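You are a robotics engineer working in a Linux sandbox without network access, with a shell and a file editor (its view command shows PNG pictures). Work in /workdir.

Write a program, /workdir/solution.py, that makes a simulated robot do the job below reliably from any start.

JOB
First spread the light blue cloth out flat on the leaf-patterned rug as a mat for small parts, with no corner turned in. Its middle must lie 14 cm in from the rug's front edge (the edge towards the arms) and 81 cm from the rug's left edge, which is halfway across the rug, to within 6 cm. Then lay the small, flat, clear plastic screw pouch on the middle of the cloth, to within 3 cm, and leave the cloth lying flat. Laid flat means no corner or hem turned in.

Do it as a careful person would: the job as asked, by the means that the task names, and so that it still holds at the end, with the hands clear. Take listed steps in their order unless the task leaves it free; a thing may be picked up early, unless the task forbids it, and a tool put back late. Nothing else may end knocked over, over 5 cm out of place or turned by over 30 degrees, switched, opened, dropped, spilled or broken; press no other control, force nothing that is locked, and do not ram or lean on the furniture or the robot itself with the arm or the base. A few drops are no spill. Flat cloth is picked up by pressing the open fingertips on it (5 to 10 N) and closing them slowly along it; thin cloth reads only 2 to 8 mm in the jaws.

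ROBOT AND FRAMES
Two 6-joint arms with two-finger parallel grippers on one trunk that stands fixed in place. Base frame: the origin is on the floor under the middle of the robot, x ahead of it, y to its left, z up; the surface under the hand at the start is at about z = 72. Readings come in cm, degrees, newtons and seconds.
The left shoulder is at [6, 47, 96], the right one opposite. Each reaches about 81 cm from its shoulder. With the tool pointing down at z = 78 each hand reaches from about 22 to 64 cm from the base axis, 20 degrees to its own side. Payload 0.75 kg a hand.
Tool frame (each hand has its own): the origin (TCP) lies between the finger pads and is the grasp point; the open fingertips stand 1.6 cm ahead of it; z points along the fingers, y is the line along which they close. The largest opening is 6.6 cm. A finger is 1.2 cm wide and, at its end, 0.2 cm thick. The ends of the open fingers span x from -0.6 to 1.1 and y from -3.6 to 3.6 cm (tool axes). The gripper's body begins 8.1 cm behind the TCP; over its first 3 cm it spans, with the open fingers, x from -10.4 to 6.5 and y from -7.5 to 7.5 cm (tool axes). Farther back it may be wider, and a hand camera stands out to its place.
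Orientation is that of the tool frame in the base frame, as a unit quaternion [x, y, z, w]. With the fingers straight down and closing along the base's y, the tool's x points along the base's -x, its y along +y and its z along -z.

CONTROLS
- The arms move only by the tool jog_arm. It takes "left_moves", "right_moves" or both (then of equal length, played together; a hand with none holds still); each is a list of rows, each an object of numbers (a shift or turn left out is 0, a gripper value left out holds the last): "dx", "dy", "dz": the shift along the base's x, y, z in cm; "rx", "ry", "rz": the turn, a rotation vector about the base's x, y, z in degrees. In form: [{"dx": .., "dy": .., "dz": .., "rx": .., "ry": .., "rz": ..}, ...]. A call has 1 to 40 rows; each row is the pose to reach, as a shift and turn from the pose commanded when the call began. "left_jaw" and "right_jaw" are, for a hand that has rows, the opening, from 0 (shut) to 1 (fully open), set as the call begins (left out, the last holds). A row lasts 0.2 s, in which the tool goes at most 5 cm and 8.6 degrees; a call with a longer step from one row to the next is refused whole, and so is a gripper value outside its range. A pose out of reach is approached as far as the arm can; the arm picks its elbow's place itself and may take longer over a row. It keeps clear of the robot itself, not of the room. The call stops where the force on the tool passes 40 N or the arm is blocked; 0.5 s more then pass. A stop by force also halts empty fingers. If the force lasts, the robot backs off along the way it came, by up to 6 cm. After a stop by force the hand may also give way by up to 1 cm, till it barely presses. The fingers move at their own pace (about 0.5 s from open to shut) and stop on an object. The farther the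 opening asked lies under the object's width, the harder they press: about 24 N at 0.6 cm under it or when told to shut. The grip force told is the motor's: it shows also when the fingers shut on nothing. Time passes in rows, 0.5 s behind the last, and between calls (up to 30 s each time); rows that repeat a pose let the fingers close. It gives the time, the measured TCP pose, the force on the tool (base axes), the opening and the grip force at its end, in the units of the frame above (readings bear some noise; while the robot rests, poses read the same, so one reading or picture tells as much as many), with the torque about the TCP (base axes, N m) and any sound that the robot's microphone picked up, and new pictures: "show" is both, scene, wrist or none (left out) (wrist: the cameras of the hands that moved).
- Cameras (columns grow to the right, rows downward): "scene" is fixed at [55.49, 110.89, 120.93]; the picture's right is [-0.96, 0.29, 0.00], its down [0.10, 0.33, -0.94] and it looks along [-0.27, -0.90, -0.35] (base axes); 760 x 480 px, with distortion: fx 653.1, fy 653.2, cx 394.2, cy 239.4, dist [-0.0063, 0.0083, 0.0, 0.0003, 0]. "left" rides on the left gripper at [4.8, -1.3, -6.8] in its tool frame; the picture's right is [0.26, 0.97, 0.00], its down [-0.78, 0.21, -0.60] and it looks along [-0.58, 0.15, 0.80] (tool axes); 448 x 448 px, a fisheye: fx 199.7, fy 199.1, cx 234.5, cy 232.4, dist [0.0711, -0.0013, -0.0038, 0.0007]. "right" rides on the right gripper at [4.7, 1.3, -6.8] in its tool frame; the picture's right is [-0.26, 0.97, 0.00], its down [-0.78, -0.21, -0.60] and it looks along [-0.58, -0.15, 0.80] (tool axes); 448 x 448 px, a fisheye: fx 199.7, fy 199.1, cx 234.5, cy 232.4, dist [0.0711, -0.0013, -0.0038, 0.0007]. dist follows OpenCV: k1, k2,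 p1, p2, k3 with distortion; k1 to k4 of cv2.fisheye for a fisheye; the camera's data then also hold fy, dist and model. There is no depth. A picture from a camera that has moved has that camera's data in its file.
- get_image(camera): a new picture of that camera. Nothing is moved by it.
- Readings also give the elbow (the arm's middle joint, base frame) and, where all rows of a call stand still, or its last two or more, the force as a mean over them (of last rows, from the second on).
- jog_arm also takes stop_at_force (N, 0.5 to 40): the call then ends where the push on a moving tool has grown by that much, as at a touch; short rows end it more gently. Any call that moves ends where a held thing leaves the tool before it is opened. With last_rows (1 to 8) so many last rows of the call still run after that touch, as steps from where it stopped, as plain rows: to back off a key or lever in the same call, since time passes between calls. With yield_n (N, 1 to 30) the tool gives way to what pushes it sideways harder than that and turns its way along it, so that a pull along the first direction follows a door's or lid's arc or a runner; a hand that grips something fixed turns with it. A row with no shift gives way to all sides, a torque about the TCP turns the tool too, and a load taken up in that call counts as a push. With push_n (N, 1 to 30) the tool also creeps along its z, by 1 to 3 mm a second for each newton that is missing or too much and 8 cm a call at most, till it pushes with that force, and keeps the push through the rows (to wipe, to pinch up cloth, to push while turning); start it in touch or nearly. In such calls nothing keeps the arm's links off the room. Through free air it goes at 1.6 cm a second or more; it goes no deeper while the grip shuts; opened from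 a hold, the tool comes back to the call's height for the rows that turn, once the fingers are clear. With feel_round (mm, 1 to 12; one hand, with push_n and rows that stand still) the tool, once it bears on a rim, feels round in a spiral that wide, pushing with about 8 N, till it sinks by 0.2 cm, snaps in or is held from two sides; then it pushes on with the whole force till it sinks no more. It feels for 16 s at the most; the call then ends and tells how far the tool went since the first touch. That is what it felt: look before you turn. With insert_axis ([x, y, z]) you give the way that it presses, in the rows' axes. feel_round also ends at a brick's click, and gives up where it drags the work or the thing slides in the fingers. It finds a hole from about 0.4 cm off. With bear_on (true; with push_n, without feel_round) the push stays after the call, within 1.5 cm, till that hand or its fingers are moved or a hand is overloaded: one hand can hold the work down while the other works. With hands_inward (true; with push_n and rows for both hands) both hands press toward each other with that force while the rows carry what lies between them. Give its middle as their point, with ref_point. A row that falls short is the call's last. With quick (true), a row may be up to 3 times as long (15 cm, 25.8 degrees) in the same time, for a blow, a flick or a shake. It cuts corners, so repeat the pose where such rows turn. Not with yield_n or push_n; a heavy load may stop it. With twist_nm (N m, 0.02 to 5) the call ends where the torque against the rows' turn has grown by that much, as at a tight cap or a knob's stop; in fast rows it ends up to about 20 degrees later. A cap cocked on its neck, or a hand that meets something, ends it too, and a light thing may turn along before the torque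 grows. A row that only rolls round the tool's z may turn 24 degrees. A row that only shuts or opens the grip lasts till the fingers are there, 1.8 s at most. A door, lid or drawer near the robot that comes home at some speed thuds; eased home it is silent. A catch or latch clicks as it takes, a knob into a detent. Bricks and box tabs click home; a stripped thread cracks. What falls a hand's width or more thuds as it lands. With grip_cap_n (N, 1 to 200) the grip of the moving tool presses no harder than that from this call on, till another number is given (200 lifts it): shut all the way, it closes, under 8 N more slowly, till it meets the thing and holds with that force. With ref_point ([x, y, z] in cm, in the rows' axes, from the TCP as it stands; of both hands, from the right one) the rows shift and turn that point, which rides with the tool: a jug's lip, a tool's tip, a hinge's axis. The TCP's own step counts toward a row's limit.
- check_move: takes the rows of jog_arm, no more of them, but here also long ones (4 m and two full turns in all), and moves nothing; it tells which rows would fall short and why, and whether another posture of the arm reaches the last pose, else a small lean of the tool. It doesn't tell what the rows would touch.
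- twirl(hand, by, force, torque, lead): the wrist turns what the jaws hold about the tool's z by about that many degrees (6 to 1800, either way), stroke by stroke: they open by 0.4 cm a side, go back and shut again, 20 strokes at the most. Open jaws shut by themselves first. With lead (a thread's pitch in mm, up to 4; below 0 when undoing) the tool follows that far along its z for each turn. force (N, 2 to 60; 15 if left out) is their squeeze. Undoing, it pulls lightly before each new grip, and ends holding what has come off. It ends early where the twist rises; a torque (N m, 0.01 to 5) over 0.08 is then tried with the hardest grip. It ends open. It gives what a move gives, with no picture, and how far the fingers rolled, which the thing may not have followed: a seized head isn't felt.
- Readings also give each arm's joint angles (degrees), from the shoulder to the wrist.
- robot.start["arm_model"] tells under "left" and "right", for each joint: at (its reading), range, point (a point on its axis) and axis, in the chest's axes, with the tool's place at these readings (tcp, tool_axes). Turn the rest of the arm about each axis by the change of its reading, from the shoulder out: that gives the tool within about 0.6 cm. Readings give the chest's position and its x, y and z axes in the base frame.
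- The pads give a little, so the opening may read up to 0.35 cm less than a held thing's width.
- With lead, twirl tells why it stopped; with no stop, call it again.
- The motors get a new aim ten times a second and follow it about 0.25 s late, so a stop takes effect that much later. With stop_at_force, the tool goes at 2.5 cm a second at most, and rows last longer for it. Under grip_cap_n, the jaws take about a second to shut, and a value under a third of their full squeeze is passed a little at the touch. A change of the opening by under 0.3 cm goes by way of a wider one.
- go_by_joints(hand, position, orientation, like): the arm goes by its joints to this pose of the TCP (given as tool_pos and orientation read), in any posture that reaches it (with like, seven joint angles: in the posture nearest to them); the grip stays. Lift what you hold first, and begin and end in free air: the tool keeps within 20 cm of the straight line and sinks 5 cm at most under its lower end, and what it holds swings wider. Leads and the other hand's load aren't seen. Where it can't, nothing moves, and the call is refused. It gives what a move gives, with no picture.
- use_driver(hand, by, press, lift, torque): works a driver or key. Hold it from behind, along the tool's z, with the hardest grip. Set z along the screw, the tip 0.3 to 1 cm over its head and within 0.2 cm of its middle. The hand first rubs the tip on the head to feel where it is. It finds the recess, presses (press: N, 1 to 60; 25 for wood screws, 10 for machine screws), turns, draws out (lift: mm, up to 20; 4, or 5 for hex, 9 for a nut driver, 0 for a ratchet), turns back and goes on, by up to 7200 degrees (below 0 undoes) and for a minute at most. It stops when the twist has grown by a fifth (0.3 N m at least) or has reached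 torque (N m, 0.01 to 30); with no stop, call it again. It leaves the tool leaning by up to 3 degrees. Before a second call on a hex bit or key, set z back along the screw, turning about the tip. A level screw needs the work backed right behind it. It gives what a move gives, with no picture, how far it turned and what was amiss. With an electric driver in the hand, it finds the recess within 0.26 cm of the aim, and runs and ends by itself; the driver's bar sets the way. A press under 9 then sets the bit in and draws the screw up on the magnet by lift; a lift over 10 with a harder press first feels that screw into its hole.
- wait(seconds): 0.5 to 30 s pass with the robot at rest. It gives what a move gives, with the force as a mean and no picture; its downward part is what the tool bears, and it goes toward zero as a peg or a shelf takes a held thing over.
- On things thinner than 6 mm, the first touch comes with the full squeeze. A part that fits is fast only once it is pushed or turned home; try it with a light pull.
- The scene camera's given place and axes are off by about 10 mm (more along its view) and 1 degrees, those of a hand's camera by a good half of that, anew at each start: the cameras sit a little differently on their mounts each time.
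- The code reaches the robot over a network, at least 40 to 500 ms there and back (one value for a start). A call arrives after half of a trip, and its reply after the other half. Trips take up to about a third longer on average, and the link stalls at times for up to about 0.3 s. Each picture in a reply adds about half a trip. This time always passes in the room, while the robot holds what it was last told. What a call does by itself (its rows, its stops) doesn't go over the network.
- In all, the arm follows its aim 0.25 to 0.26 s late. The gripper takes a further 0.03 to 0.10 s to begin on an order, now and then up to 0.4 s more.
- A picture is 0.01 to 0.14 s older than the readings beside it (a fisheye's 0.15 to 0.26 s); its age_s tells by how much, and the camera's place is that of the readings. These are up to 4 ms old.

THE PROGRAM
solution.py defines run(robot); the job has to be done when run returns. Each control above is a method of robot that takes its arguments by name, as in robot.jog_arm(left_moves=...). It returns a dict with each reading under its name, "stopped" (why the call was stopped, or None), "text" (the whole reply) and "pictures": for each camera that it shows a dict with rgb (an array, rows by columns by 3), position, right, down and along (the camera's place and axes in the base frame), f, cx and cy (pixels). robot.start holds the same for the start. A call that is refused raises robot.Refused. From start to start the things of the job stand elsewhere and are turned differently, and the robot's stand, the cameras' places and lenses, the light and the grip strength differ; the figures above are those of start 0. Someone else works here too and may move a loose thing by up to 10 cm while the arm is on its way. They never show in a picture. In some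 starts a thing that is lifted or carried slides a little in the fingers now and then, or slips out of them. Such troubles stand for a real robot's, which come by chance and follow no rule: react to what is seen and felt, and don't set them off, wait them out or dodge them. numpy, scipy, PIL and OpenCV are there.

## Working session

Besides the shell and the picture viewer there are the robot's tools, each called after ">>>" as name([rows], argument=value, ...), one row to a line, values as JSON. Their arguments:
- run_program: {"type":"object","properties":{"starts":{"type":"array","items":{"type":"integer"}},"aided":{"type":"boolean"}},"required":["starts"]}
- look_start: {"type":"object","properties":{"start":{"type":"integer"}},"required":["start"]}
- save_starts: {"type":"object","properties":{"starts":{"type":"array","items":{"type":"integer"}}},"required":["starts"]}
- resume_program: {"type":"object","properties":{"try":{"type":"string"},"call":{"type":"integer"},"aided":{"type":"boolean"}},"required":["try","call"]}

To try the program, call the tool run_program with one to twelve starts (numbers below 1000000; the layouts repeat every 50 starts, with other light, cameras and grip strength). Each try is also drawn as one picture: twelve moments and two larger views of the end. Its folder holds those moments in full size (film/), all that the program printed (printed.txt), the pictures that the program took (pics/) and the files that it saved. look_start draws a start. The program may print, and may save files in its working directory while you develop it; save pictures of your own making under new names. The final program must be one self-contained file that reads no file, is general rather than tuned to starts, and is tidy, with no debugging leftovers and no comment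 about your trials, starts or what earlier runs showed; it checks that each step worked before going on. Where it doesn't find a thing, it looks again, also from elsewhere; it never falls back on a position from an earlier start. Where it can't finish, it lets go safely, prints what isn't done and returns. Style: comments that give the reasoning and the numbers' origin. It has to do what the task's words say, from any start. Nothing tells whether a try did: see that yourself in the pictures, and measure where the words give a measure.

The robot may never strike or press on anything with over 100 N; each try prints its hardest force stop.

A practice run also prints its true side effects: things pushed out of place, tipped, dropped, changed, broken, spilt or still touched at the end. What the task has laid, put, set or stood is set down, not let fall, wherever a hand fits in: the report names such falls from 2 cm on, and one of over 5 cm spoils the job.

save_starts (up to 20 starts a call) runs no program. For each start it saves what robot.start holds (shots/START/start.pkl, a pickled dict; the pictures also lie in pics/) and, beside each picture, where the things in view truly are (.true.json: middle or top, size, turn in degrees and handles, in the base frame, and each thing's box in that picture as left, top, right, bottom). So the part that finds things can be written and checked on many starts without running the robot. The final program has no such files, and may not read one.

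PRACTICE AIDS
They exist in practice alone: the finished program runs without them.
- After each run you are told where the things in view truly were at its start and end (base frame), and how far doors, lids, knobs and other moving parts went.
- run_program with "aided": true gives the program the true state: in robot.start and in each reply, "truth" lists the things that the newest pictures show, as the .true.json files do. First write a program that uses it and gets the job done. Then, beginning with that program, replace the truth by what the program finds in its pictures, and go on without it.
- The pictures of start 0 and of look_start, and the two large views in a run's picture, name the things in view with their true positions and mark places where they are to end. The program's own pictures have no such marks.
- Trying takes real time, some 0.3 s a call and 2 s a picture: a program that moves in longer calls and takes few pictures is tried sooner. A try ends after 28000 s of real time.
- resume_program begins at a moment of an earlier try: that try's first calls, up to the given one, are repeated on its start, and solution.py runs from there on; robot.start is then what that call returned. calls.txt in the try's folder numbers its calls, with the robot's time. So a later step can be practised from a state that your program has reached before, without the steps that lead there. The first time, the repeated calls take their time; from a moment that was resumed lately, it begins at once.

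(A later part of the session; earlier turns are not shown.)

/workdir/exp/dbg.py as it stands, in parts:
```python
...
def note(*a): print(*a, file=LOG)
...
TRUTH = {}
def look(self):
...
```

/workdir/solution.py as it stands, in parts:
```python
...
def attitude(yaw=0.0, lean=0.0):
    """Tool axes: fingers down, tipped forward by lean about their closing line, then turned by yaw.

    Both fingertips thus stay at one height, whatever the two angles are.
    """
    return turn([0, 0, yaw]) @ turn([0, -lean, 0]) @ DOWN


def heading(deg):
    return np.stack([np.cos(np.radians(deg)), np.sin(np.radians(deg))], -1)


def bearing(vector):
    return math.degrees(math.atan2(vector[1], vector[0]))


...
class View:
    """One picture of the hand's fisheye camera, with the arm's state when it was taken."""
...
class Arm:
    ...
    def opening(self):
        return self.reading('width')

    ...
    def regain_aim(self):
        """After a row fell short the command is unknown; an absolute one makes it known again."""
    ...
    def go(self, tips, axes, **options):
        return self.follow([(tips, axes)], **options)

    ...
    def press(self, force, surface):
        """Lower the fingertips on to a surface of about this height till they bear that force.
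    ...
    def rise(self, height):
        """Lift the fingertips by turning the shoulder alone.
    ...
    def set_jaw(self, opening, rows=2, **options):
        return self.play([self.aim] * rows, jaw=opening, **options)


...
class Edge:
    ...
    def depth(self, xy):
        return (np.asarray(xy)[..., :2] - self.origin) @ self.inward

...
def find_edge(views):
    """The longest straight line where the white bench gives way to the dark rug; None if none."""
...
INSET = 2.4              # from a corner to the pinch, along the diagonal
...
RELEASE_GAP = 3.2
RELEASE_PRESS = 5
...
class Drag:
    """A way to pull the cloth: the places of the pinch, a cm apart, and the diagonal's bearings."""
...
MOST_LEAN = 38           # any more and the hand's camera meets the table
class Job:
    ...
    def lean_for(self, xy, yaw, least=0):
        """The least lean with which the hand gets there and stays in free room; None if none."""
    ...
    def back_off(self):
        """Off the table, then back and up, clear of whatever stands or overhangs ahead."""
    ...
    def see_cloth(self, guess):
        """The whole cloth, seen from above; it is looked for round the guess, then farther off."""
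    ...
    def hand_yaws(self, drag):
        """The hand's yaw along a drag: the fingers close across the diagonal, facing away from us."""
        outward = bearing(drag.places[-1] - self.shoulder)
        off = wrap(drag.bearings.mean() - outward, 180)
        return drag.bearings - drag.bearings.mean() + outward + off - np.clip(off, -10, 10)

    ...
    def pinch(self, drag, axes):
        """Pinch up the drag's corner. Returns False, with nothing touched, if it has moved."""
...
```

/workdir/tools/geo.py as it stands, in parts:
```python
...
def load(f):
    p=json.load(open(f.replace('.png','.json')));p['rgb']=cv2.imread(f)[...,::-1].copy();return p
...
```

View /workdir/view/a.png

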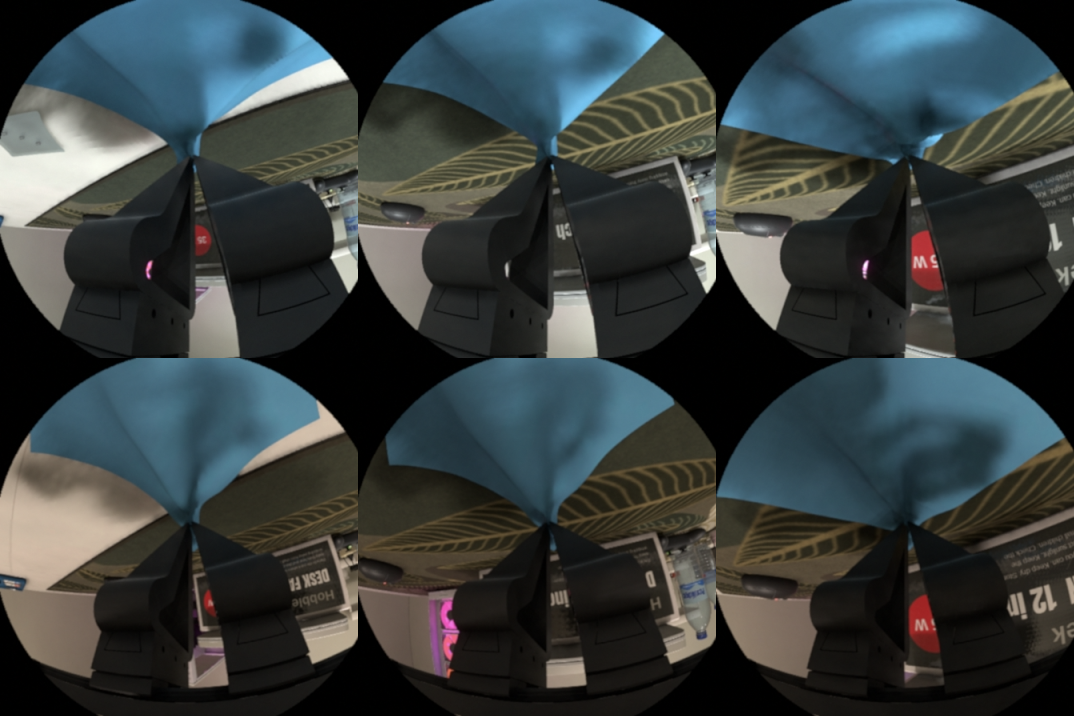

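```bash
cd /workdir && grep -n get_image runs/010_start12/calls.txt | sed -n 16p; cat > exp/res.py <<'E'
def restore(robot, d, goal):
    first = pickle.load(open(f'/workdir/runs/{d}/start.pkl', 'rb')); S = pickle.load(open(f'/workdir/runs/{d}/shots.pkl', 'rb'))
    robot.start = first; job = Job(robot); a = job.arm
    a.model.errors = S[-1]['errors']; a.calibrated = True
    job.edge = find_edge([View(s['picture'], s['joints'], s['opening'], a) for s in S[:9]]); job.goal = np.array(goal)
    a.reply = robot.wait(seconds=0.5); a.regain_aim()
    return job
def corners(job):
    t = TRUTH['microfibre cloth']; c = np.array(t['corners'])
    return ' '.join(f'({job.edge.depth(k[:2]):.1f},{k[1]:.1f},{k[2]-72:.1f})' for k in c) + f" top {t['top_z']-72:.1f} sides {np.linalg.norm(c - np.roll(c, 1, 0), axis=1).round(1)}"
def peel(job, towards, moves):
    """moves: (outward, left, height) from the pinch"""
    a = job.arm; cloth = job.see_cloth(job.goal); note('C before', corners(job))
    corner = cloth.corners[np.argmax(cloth.corners @ heading(towards))]; b = bearing(corner - cloth.middle); p = corner - INSET * heading(b)
    drag = Drag(corner, np.array([p, p]), np.array([b, b]), 0); yaw = job.hand_yaws(drag)[0]; lean = job.lean_for(p + moves[-1][0] * heading(b), yaw) 
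    lean = MOST_LEAN if lean is None else lean
    axes = attitude(yaw, lean); note('C pinch', job.pinch(drag, axes), yaw, lean, a.opening()); a.rise(0.8)
    for o, l, h in moves:
        a.go(np.r_[p + o * heading(b) + l * heading(b + 90), 72.9 + h], axes, step=0.8); a.look(); note('C', (o, l, h), corners(job))
    a.press(RELEASE_PRESS, 72.6)
    for part in (0.4, 0.7, 1): a.set_jaw(part * RELEASE_GAP)
    job.back_off(); job.see_cloth(job.goal); note('C end', corners(job))
E
cat > exp/e8.py <<'E'
def _run(robot):
    job = restore(robot, '010_start12', [64.31, -39.77])
    peel(job, -30, [(-0.5,0,3), (-2,0,6), (-3.5,0,8), (-5,0,10), (-6.5,0,12), (-4.5,0,9), (-2.3,0,6), (-0.3,0,3), (0.7,0,0.9)])
E
cat src/*.py exp/dbg.py exp/res.py exp/e8.py > solution.py
```

```text
59:59 108.8 s get_image
```

>>> resume_program(try="010_start12", call=59, aided=true)

```text
start 12: the program ran to its end; ended at 177 s after 48 calls; force stops 0; side effects: none; picture: runs/012_start12/film.png
truly, at the start (base frame, cm): microfibre cloth middle [37.1, -28.2, 72.1]; rug front top [61.0, -27.0, 72.4], turned -90.0 degrees; screw bag middle [40.3, -43.9, 72.2], turned 47.0 degrees; blue brush middle [27.0, 31.3, 72.3], turned -82.0 degrees; alcohol pad middle [39.0, 30.0, 73.4], turned -90.0 degrees; plastic spudger middle [31.0, 31.0, 72.2], turned -94.0 degrees; dropper cap middle [69.3, 8.8, 78.9], turned 0.0 degrees
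truly, at the end (base frame, cm): microfibre cloth middle [63.0, -39.3, 72.9]; rug front top [61.0, -27.0, 72.4], turned -90.0 degrees; screw bag middle [40.4, -44.0, 72.2], turned 45.0 degrees; alcohol pad middle [39.0, 30.0, 73.4], turned -90.0 degrees; plastic spudger middle [31.0, 31.0, 72.2], turned -94.0 degrees; blue brush middle [27.0, 31.3, 72.3], turned -82.0 degrees; star pillow middle [56.3, 54.5, 75.5]; computer mouse middle [65.4, -70.9, 74.1], turned -94.0 degrees
truly, parts that move: laptop lid turns from 0 (shut) to 130 (open) degrees: -0 at the start, -0 to -0 on the way, -0 at the end; near controller right stick turns from -22 (shut) to 22 (open) degrees: -0 at the start, -0 to -0 on the way, -0 at the end; near controller left stick turns from -22 (shut) to 22 (open) degrees: -0 at the start, -0 to -0 on the way, -0 at the end; fan rotor turns from 0 (shut) to 360 (open) degrees: -0 at the start, -0 to -0 on the way, -0 at the end
```

```bash
cd /workdir && d=$(ls -d runs/* | tail -1); echo $d; grep -h "^C \|Error\|Unfin" $d/log.txt
```

```text
runs/012_start12
C before (20.7,-44.1,0.5) (14.1,-31.6,0.8) (3.4,-33.5,0.5) (6.5,-47.8,0.6) top 1.7 sides [14.5 14.3 10.8 14.7]
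C pinch True -17.67031565153621 38.0 0.16
C (-0.5, 0, 3) (18.5,-44.5,1.2) (14.5,-32.2,1.4) (3.8,-33.9,0.5) (7.5,-48.0,0.6) top 2.3 sides [11.5 13.1 10.9 14.7]
C (-2, 0, 6) (17.5,-43.8,4.1) (14.5,-31.9,1.2) (3.7,-33.8,0.5) (7.4,-48.0,0.6) top 4.6 sides [11.3 12.7 11.  14.8]
C (-3.5, 0, 8) (16.4,-43.0,6.1) (14.5,-31.8,1.2) (3.7,-33.8,0.5) (7.3,-48.0,0.7) top 6.2 sides [11.5 12.4 11.  14.8]
C (-5, 0, 10) (15.1,-42.3,8.2) (14.5,-31.8,1.1) (3.7,-33.8,0.5) (7.1,-47.9,1.6) top 8.2 sides [11.7 12.7 11.  14.7]
C (-6.5, 0, 12) (14.0,-41.7,10.4) (13.1,-31.2,3.0) (3.7,-33.8,0.5) (7.8,-44.6,0.9) top 10.4 sides [11.7 12.9 10.  11.7]
C (-4.5, 0, 9) (15.5,-42.4,9.5) (14.5,-32.3,1.5) (3.8,-33.8,0.5) (6.6,-43.4,0.6) top 9.5 sides [12.6 12.9 10.9 10.1]
C (-2.3, 0, 6) (17.6,-43.3,6.3) (14.6,-32.1,1.3) (3.8,-33.8,0.5) (7.3,-43.9,0.5) top 6.3 sides [11.8 12.7 11.  10.8]
C (-0.3, 0, 3) (19.3,-44.2,3.2) (14.7,-32.1,1.3) (3.9,-33.8,0.5) (6.5,-43.4,0.8) top 3.8 sides [13.1 13.2 11.  10. ]
C (0.7, 0, 0.9) (20.2,-44.7,1.2) (14.6,-32.3,1.8) (3.9,-33.8,0.5) (6.7,-43.2,1.1) top 2.7 sides [13.7 13.8 10.9  9.9]
C end (20.6,-45.0,0.6) (14.7,-32.0,1.3) (4.0,-33.9,0.5) (10.5,-45.9,0.7) top 2.5 sides [10.1 14.5 10.9 13.8]
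```

```bash
cd /workdir && ls -la . src exp tools runs | head -100 && wc -l src/*.py && cat src/a_core.py
```

```text
.:
total 92
drwxr-xr-x 10 agent agent  4096 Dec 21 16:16 .
drwxr-xr-x 22 root  root   4096 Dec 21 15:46 ..
drwxr-xr-x  2 agent agent  4096 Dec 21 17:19 exp
drwxr-xr-x  2 agent agent  4096 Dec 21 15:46 pics
drwxr-xr-x 32 agent agent  4096 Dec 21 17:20 runs
drwxr-xr-x 42 agent agent  4096 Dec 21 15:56 shots
-rw-r--r--  1 agent agent 51483 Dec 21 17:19 solution.py
drwxr-xr-x  2 agent agent  4096 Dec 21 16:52 src
drwxr-xr-x  3 agent agent  4096 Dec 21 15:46 start0
drwxr-xr-x  2 agent agent  4096 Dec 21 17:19 tools
drwxr-xr-x  2 agent agent  4096 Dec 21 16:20 view

exp:
total 60
drwxr-xr-x  2 agent agent 4096 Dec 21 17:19 .
drwxr-xr-x 10 agent agent 4096 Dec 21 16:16 ..
-rw-r--r--  1 agent agent 2567 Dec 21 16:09 base.py
-rw-r--r--  1 agent agent 2686 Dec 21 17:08 dbg.py
-rw-r--r--  1 agent agent 1292 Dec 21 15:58 e1.py
-rw-r--r--  1 agent agent  687 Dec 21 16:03 e2.py
-rw-r--r--  1 agent agent  547 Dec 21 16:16 e3.py
-rw-r--r--  1 agent agent 1392 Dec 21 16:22 e4.py
-rw-r--r--  1 agent agent 1522 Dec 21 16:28 e5.py
-rw-r--r--  1 agent agent 2170 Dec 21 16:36 e6.py
-rw-r--r--  1 agent agent 2122 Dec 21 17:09 e7.py
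-rw-r--r--  1 agent agent  202 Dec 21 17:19 e8.py
-rw-r--r--  1 agent agent 1663 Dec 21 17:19 res.py
-rw-r--r--  1 agent agent 1564 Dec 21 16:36 survey.py
-rw-r--r--  1 agent agent  141 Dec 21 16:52 v.py

runs:
total 128
drwxr-xr-x 32 agent agent 4096 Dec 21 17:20 .
drwxr-xr-x 10 agent agent 4096 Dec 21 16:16 ..
drwxr-xr-x  3 agent agent 4096 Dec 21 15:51 002_start1
drwxr-xr-x  4 agent agent 4096 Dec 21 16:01 004_start0
drwxr-xr-x  4 agent agent 4096 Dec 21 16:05 005_start13
drwxr-xr-x  4 agent agent 4096 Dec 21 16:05 005_start28
drwxr-xr-x  4 agent agent 4096 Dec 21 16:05 005_start33
drwxr-xr-x  4 agent agent 4096 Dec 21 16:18 006_start24
drwxr-xr-x  4 agent agent 4096 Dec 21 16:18 006_start28
drwxr-xr-x  4 agent agent 4096 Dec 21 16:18 006_start33
drwxr-xr-x  4 agent agent 4096 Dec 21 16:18 006_start7
drwxr-xr-x  4 agent agent 4096 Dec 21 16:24 007_start13
drwxr-xr-x  4 agent agent 4096 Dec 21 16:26 007_start28
drwxr-xr-x  4 agent agent 4096 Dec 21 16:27 007_start33
drwxr-xr-x  4 agent agent 4096 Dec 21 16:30 008_start13
drwxr-xr-x  4 agent agent 4096 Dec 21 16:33 008_start2
drwxr-xr-x  4 agent agent 4096 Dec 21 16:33 008_start33
drwxr-xr-x  4 agent agent 4096 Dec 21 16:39 009_start13
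drwxr-xr-x  4 agent agent 4096 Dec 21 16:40 009_start2
drwxr-xr-x  4 agent agent 4096 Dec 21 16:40 009_start24
drwxr-xr-x  4 agent agent 4096 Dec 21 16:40 009_start33
drwxr-xr-x  4 agent agent 4096 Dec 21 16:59 010_start12
drwxr-xr-x  4 agent agent 4096 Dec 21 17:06 010_start13
drwxr-xr-x  4 agent agent 4096 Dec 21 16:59 010_start24
drwxr-xr-x  4 agent agent 4096 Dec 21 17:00 010_start5
drwxr-xr-x  4 agent agent 4096 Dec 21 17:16 011_start11
drwxr-xr-x  4 agent agent 4096 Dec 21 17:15 011_start17
drwxr-xr-x  4 agent agent 4096 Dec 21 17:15 011_start2
drwxr-xr-x  4 agent agent 4096 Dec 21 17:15 011_start27
drwxr-xr-x  4 agent agent 4096 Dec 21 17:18 011_start29
drwxr-xr-x  4 agent agent 4096 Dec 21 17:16 011_start31
drwxr-xr-x  4 agent agent 4096 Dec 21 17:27 012_start12

src:
total 64
drwxr-xr-x  2 agent agent  4096 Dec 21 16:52 .
drwxr-xr-x 10 agent agent  4096 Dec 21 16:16 ..
-rw-r--r--  1 agent agent 16139 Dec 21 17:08 a_core.py
-rw-r--r--  1 agent agent  5210 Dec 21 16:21 b_calib.py
-rw-r--r--  1 agent agent  2985 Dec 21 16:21 c_rug.py
-rw-r--r--  1 agent agent  2757 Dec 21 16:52 d_cloth.py
-rw-r--r--  1 agent agent  2289 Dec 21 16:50 e_pouch.py
-rw-r--r--  1 agent agent 17552 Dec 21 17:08 f_job.py

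tools:
total 112
drwxr-xr-x  2 agent agent 4096 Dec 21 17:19 .
drwxr-xr-x 10 agent agent 4096 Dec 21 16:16 ..
-rw-r--r--  1 agent agent 4932 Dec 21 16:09 ba.py
-rw-r--r--  1 agent agent 2043 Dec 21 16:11 fitq.py
-rw-r--r--  1 agent agent 1580 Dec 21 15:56 geo.py
-rwxr-xr-x  1 agent agent  224 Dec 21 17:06 lg.sh
-rw-r--r--  1 agent agent  727 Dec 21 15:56 mont.py
-rw-r--r--  1 agent agent 1102 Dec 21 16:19 off.py
-rw-r--r--  1 agent agent  569 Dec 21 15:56 summ.py
-rw-r--r--  1 agent agent  328 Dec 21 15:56 t1.py
-rw-r--r--  1 agent agent  232 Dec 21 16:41 t10.py
-rw-r--r--  1 agent agent  611 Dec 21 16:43 t11.py
-rw-r--r--  1 agent agent  506 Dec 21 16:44 t12.py
-rw-r--r--  1 agent agent  439 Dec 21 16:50 t13.py
-rw-r--r--  1 agent agent 1073 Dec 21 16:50 t14.py
-rw-r--r--  1 agent agent  643 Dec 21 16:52 t15.py
-rw-r--r--  1 agent agent  329 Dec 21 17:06 t16.py
-rw-r--r--  1 agent agent  741 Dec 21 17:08 t17.py
-rw-r--r--  1 agent agent  281 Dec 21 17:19 t18.py
-rw-r--r--  1 agent agent 1690 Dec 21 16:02 t2.py
  355 src/a_core.py
   98 src/b_calib.py
   66 src/c_rug.py
   50 src/d_cloth.py
   49 src/e_pouch.py
  363 src/f_job.py
  981 total
import math

import cv2
import numpy as np
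from scipy.optimize import least_squares
from scipy.spatial.transform import Rotation

# Heights in cm. The task gives the bench as about 72; the calibration ties the arm to that plane.
BENCH_Z = 72.0
RUG_Z = BENCH_Z + 0.4
TIP_AHEAD = 1.6          # fingertips ahead of the TCP (task)
TIP_MIDDLE = np.array([0.25, 0.0, TIP_AHEAD])    # the ends span x from -0.6 to 1.1 (task)
TIP_HALF_WIDTH = 0.55    # a finger is 1.2 wide, a little less at its very end
FULL_OPENING = 6.6       # largest opening (task)
DOWN = np.diag([-1.0, 1.0, -1.0])
UP = np.array([0.0, 0.0, 1.0])


class Unfinished(Exception):
    """The job cannot be taken further; the text says what is missing."""


def note(*words):
    print(*words)


def turn(rotvec_deg):
    return cv2.Rodrigues(np.radians(np.asarray(rotvec_deg, float)))[0]


def rotvec(matrix):
    return np.degrees(Rotation.from_matrix(matrix).as_rotvec())


def attitude(yaw=0.0, lean=0.0):
    """Tool axes: fingers down, tipped forward by lean about their closing line, then turned by yaw.

    Both fingertips thus stay at one height, whatever the two angles are.
    """
    return turn([0, 0, yaw]) @ turn([0, -lean, 0]) @ DOWN


def heading(deg):
    return np.stack([np.cos(np.radians(deg)), np.sin(np.radians(deg))], -1)


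def bearing(vector):
    return math.degrees(math.atan2(vector[1], vector[0]))


def wrap(deg, period=360.0):
    return (deg + period / 2) % period - period / 2


# ---------------------------------------------------------------- the arm's geometry

class Kinematics:
    """The arm's model, and the errors between what the motors read and where the hand is."""

    # Joint zeros (6, degrees), shoulder and elbow sag with reach (2, degrees), shift of the whole
    # arm (3, cm), turn (3, degrees) and shift (3, cm) of the camera on its mount. The spreads
    # follow the task's figures: several degrees in the wrist, about half a cm at the camera.
    SPREAD = np.array([3, 1, 1, 6, 2, 4, 2, 2, 1, 1, 1.5, 0.6, 0.6, 0.6, 0.5, 0.5, 0.5], float)

    def __init__(self, start, side):
        model = start['arm_model'][side]
        self.used = [j for j, axis in enumerate(model['axis']) if np.any(axis)]
        chest, axes = np.array(start['chest position']), np.array(start['chest axes']).T
        self.at = np.array(model['at'])[self.used]
        self.limits = np.array(model['range'])[self.used]
        self.points = chest + np.array(model['point'])[self.used] @ axes.T
        self.axes = np.array(model['axis'])[self.used] @ axes.T
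        self.tcp = chest + axes @ model['tcp']
        self.tool = Rotation.from_matrix(axes @ np.array(model['tool_axes']).T).as_matrix()
        self.shoulder = self.points[1]
        self.errors = np.zeros(len(self.SPREAD))

    def forward(self, joints):
        place, axes = self.tcp, self.tool
        for j in reversed(range(len(joints))):
            spin = turn(self.axes[j] * (joints[j] - self.at[j]))
            place, axes = self.points[j] + spin @ (place - self.points[j]), spin @ axes
        return place, axes

    def true_forward(self, joints, errors=None):
        errors = self.errors if errors is None else errors
        stretch = np.linalg.norm((self.forward(joints)[0] - self.shoulder)[:2]) / 45 - 1
        real = joints + errors[:6]
        real[1:3] += errors[6:8] * stretch
        place, axes = self.forward(real)
        return place + errors[8:11], axes

    def correction(self, joints, errors=None):
        """Turn and shift that take anything read on the hand to where it truly is."""
        (read, read_axes), (true, true_axes) = self.forward(joints), self.true_forward(joints, errors)
        spin = true_axes @ read_axes.T
        return spin, true - spin @ read

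    def solve(self, place, axes, seed):
        """Joint readings at which the hand truly has this pose, and by how much they miss it."""
        def miss(joints):
            got, got_axes = self.true_forward(joints)
            return np.r_[got - place, 0.3 * rotvec(got_axes @ axes.T)]
        low, high = self.limits.T
        fit = least_squares(miss, np.clip(seed, low + 0.5, high - 0.5), bounds=(low, high), xtol=1e-5)
        return fit.x, float(np.linalg.norm(fit.fun))


# ---------------------------------------------------------------- pictures

class Sheet:
    """A patch of a level plane seen from above: rows run along x, columns along y."""

    def __init__(self, low, high, z, cell):
        self.low, self.z, self.cell = np.array(low, float), z, cell
        x, y = np.meshgrid(np.arange(low[0], high[0], cell), np.arange(low[1], high[1], cell), indexing='ij')
        self.points = np.stack([x, y, np.full_like(x, z)], -1)

    def place(self, column_row):
        return self.low + np.asarray(column_row, float)[..., ::-1] * self.cell

    def pixel(self, xy):
        return ((np.asarray(xy, float) - self.low) / self.cell)[..., ::-1]


class View:
    """One picture of the hand's fisheye camera, with the arm's state when it was taken."""

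    def __init__(self, picture, joints, opening, arm):
        self.picture, self.joints, self.opening, self.arm = picture, joints, opening, arm
        self.rgb = np.asarray(picture['rgb'])
        self.read_place = np.array(picture['position'], float)
        self.read_axes = np.array([picture['right'], picture['down'], picture['along']], float).T
        self.focal = np.array([picture['f'], picture['fy']])
        self.middle = np.array([picture['cx'], picture['cy']])
        self.update()

    def pose(self, errors):
        spin, shift = self.arm.model.correction(self.joints, errors)
        place = self.read_place + self.read_axes @ errors[14:17]
        return spin @ place + shift, spin @ self.read_axes @ turn(errors[11:14])

    def update(self):
        self.place, self.axes = self.pose(self.arm.model.errors)
        self.clear = self._clear_pixels()

    def _stretch(self, angle):
        return np.polyval(np.r_[self.picture['dist'][::-1], 1.0], angle * angle)

    def lens(self, local):
        """Pixels of points given in the camera's own axes."""
        side = np.hypot(local[..., 0], local[..., 1])
        angle = np.minimum(np.arctan2(side, local[..., 2]), 1.6)
        scale = angle * self._stretch(angle) / np.maximum(side, 1e-9)
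        return self.middle + self.focal * local[..., :2] * scale[..., None]

    def project(self, points):
        return self.lens((np.asarray(points, float) - self.place) @ self.axes)

    def rays(self, pixels):
        """Unit directions, in the camera's own axes, of these pixels."""
        flat = (np.asarray(pixels, float) - self.middle) / self.focal
        radius = np.maximum(np.linalg.norm(flat, axis=-1), 1e-9)
        angle = radius
        for _ in range(10):
            angle = radius / self._stretch(angle)
        return np.concatenate([flat * (np.sin(angle) / radius)[..., None], np.cos(angle)[..., None]], -1)

    def tool_pixels(self, points, errors=None):
        """Pixels of points given in the tool's frame."""
        errors = self.arm.model.errors if errors is None else errors
        local = (np.asarray(points, float) - self.arm.camera_place) @ self.arm.camera_axes
        return self.lens((local - errors[14:17]) @ turn(errors[11:14]))

    def _clear_pixels(self):
        """Pixels inside the lens's circle that the fingers do not hide."""
        clear = np.zeros(self.rgb.shape[:2], np.uint8)
        cv2.circle(clear, tuple(int(v) for v in self.middle), int(1.18 * self.focal[0]), 1, -1)
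        clear[[0, -1]] = clear[:, [0, -1]] = 0
        # A finger is a wedge that widens from its tip; its place is unsure till the mount is known.
        slack = 0.2 if self.arm.calibrated else 0.8
        for sign in (-1, 1):
            for z in np.arange(TIP_AHEAD + slack, -6.5, -0.2):
                back = max(TIP_AHEAD - z, 0)
                wide = TIP_HALF_WIDTH + 0.2 * back + slack
                inner, outer = self.opening / 2 - slack, self.opening / 2 + 0.2 + 0.62 * back + slack
                rim = [(TIP_MIDDLE[0] + x, sign * y, z) for x in (-wide, 0, wide) for y in np.linspace(inner, outer, 4)]
                cv2.fillConvexPoly(clear, cv2.convexHull(self.tool_pixels(rim).astype(np.int32)), 0)
        return clear

    def sample(self, points):
        """Colours at these points of the room (a 2-D array of them), and which are in sight."""
        pixels = self.project(points).astype(np.float32)
        colours = cv2.remap(self.rgb.astype(np.float32), pixels, None, cv2.INTER_LINEAR)
        return colours, cv2.remap(self.clear, pixels, None, cv2.INTER_NEAREST) > 0


# ---------------------------------------------------------------- moving

class Arm:
    """One arm, moved and read in true base coordinates."""

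    def __init__(self, robot, side):
        self.robot, self.side, self.reply = robot, side, robot.start
        self.model = Kinematics(robot.start, side)
        self.calibrated = False
        self.aim = self.read_pose()
        picture, (place, axes) = robot.start['pictures'][side], self.aim
        self.camera_place = (np.array(picture['position']) - place) @ axes
        self.camera_axes = axes.T @ np.array([picture['right'], picture['down'], picture['along']]).T

    def reading(self, name):
        return self.reply[f'{self.side}_{name}']

    def joints(self):
        return np.array(self.reading('joint angles'), float)[self.model.used]

    def opening(self):
        return self.reading('width')

    def read_pose(self):
        return np.array(self.reading('tool_pos'), float), Rotation.from_quat(self.reading('orientation')).as_matrix()

    def tips(self):
        """True place of the point midway between the fingertips, and the tool's true axes."""
        spin, shift = self.model.correction(self.joints())
        place, axes = self.read_pose()
        return spin @ (place + axes @ TIP_MIDDLE) + shift, spin @ axes

    def look(self):
        picture = self.robot.get_image(camera=self.side)['pictures'][self.side]
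        return View(picture, self.joints(), self.opening(), self)

    def reaches(self, tips, axes, margin=1.0):
        """Whether the arm gets there with margin cm to spare, for the model's error and the sag."""
        away = np.asarray(tips, float) - self.model.shoulder
        place = tips + margin * away / np.linalg.norm(away) - axes @ TIP_MIDDLE
        return self.model.solve(place, axes, self.joints())[1] < 0.05

    def order(self, tips, axes):
        """The pose to command so that the fingertips truly come to this one."""
        joints, _ = self.model.solve(tips - axes @ TIP_MIDDLE, axes, self.joints())
        spin, shift = self.model.correction(joints)
        return spin.T @ (tips - axes @ TIP_MIDDLE - shift), spin.T @ axes

    def play(self, poses, **options):
        """Command these poses, a row each. Returns why the arm stopped early, or None.

        Rows count from the last command, which no reading tells, so it is kept in self.aim.
        """
        if 'jaw' in options:
            options[f'{self.side}_jaw'] = float(np.clip(options.pop('jaw') / FULL_OPENING, 0, 1))
        for first in range(0, len(poses), 40):
            part = poses[first:first + 40]
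            rows = [dict(zip(('dx', 'dy', 'dz', 'rx', 'ry', 'rz'),
                             map(float, np.r_[place - self.aim[0], rotvec(axes @ self.aim[1].T)])))
                    for place, axes in part]
            self.reply = self.robot.jog_arm(**{f'{self.side}_moves': rows}, **options)
            if self.reply['stopped']:
                self.aim = self.read_pose()
                return self.reply['stopped']
            if 'as far as' in self.reply['text']:
                self.regain_aim()
                return 'out of reach'
            self.aim = part[-1]
        return None

    def regain_aim(self):
        """After a row fell short the command is unknown; an absolute one makes it known again."""
        self.aim = self.read_pose()
        try:
            self.reply = self.robot.go_by_joints(
                hand=self.side, position=list(self.reading('tool_pos')),
                orientation=list(self.reading('orientation')), like=list(self.reading('joint angles')))
        except self.robot.Refused:
            pass    # the reading is then the best guess, good to the joints' friction

    def glide(self, goals, step=3.0, rest=1, **options):
        """Command these poses with straight lines between them, step cm a row, then rest rows."""
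        poses, (place, axes) = [], self.aim
        for goal, goal_axes in goals:
            swing = rotvec(goal_axes @ axes.T)
            count = max(1, math.ceil(np.linalg.norm(goal - place) / step),
                        math.ceil(np.linalg.norm(swing) / min(8.0, 4 * step)))
            poses += [(place + (goal - place) * k / count, turn(swing * k / count) @ axes)
                      for k in range(1, count + 1)]
            place, axes = goal, goal_axes
        return self.play(poses + poses[-1:] * rest, **options)

    def follow(self, path, **options):
        """Take the fingertips through these true poses."""
        return self.glide([self.order(np.asarray(tips, float), axes) for tips, axes in path], **options)

    def go(self, tips, axes, **options):
        return self.follow([(tips, axes)], **options)

    def nudge(self, shift, step=0.5, **options):
        return self.glide([(self.aim[0] + shift, self.aim[1])], step=step, **options)

    def centre(self, xy, within):
        """Work off what the joints' friction has left of the way to this place, at one height."""
        for _ in range(4):
            miss = xy - self.tips()[0][:2]
            if np.linalg.norm(miss) < within or self.nudge(np.r_[miss, 0]):
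                break

    def give(self):
        """cm by which the soft joints give per newton: 0.014 at 21 cm from the shoulder, 0.15 at 69."""
        return (np.linalg.norm((self.aim[0] - self.model.shoulder)[:2]) / 175) ** 2

    def press(self, force, surface):
        """Lower the fingertips on to a surface of about this height till they bear that force.

        The arm has to be on its way down already: the force read then is its friction. Returns
        whether the fingertips have met something.
        """
        friction, fine = self.reading('ft_force')[2], np.clip(4 * self.give(), 0.08, 0.4)
        held_back = 0.0
        for _ in range(25):
            before = self.lowest()
            step = max(fine, min((before - surface - 0.3) / 2, 0.6))
            if self.nudge(-step * UP):
                return self.lowest() < surface + 1.0
            held_back = max(held_back + step - (before - self.lowest()), 0)
            borne = max(self.reading('ft_force')[2] - friction, held_back / self.give() - 10)
            if borne > force and self.lowest() < surface + 0.6:
                return True
            if self.lowest() < surface - 1.0:
                break
        return False

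    def lowest(self):
        """Height of the fingertips' lowest corner."""
        tips, axes = self.tips()
        return tips[2] - TIP_HALF_WIDTH * abs(axes[2, 0])

    def rise(self, height):
        """Lift the fingertips by turning the shoulder alone.

        In a straight rise the light wrist moves before the shoulder has overcome its friction, and
        the fingertips scrape backwards.
        """
        hinge = turn(UP * (self.joints()[0] - self.model.at[0])) @ self.model.axes[1]
        goal = self.tips()[0][2] + height
        for _ in range(3):
            missing, lever = goal - self.tips()[0][2], self.aim[0] - self.model.shoulder
            if missing < 0.3:
                break
            # Nothing rises till the motor has turned from pushing to pulling with some 8 N.
            missing += max(self.reading('ft_force')[2] + 8, 0) * 1.3 * self.give()
            spin = turn(hinge * math.degrees(missing / np.cross(hinge, lever)[2]))
            self.glide([(self.model.shoulder + spin @ lever, spin @ self.aim[1])], step=0.5)

    def set_jaw(self, opening, rows=2, **options):
        return self.play([self.aim] * rows, jaw=opening, **options)
```

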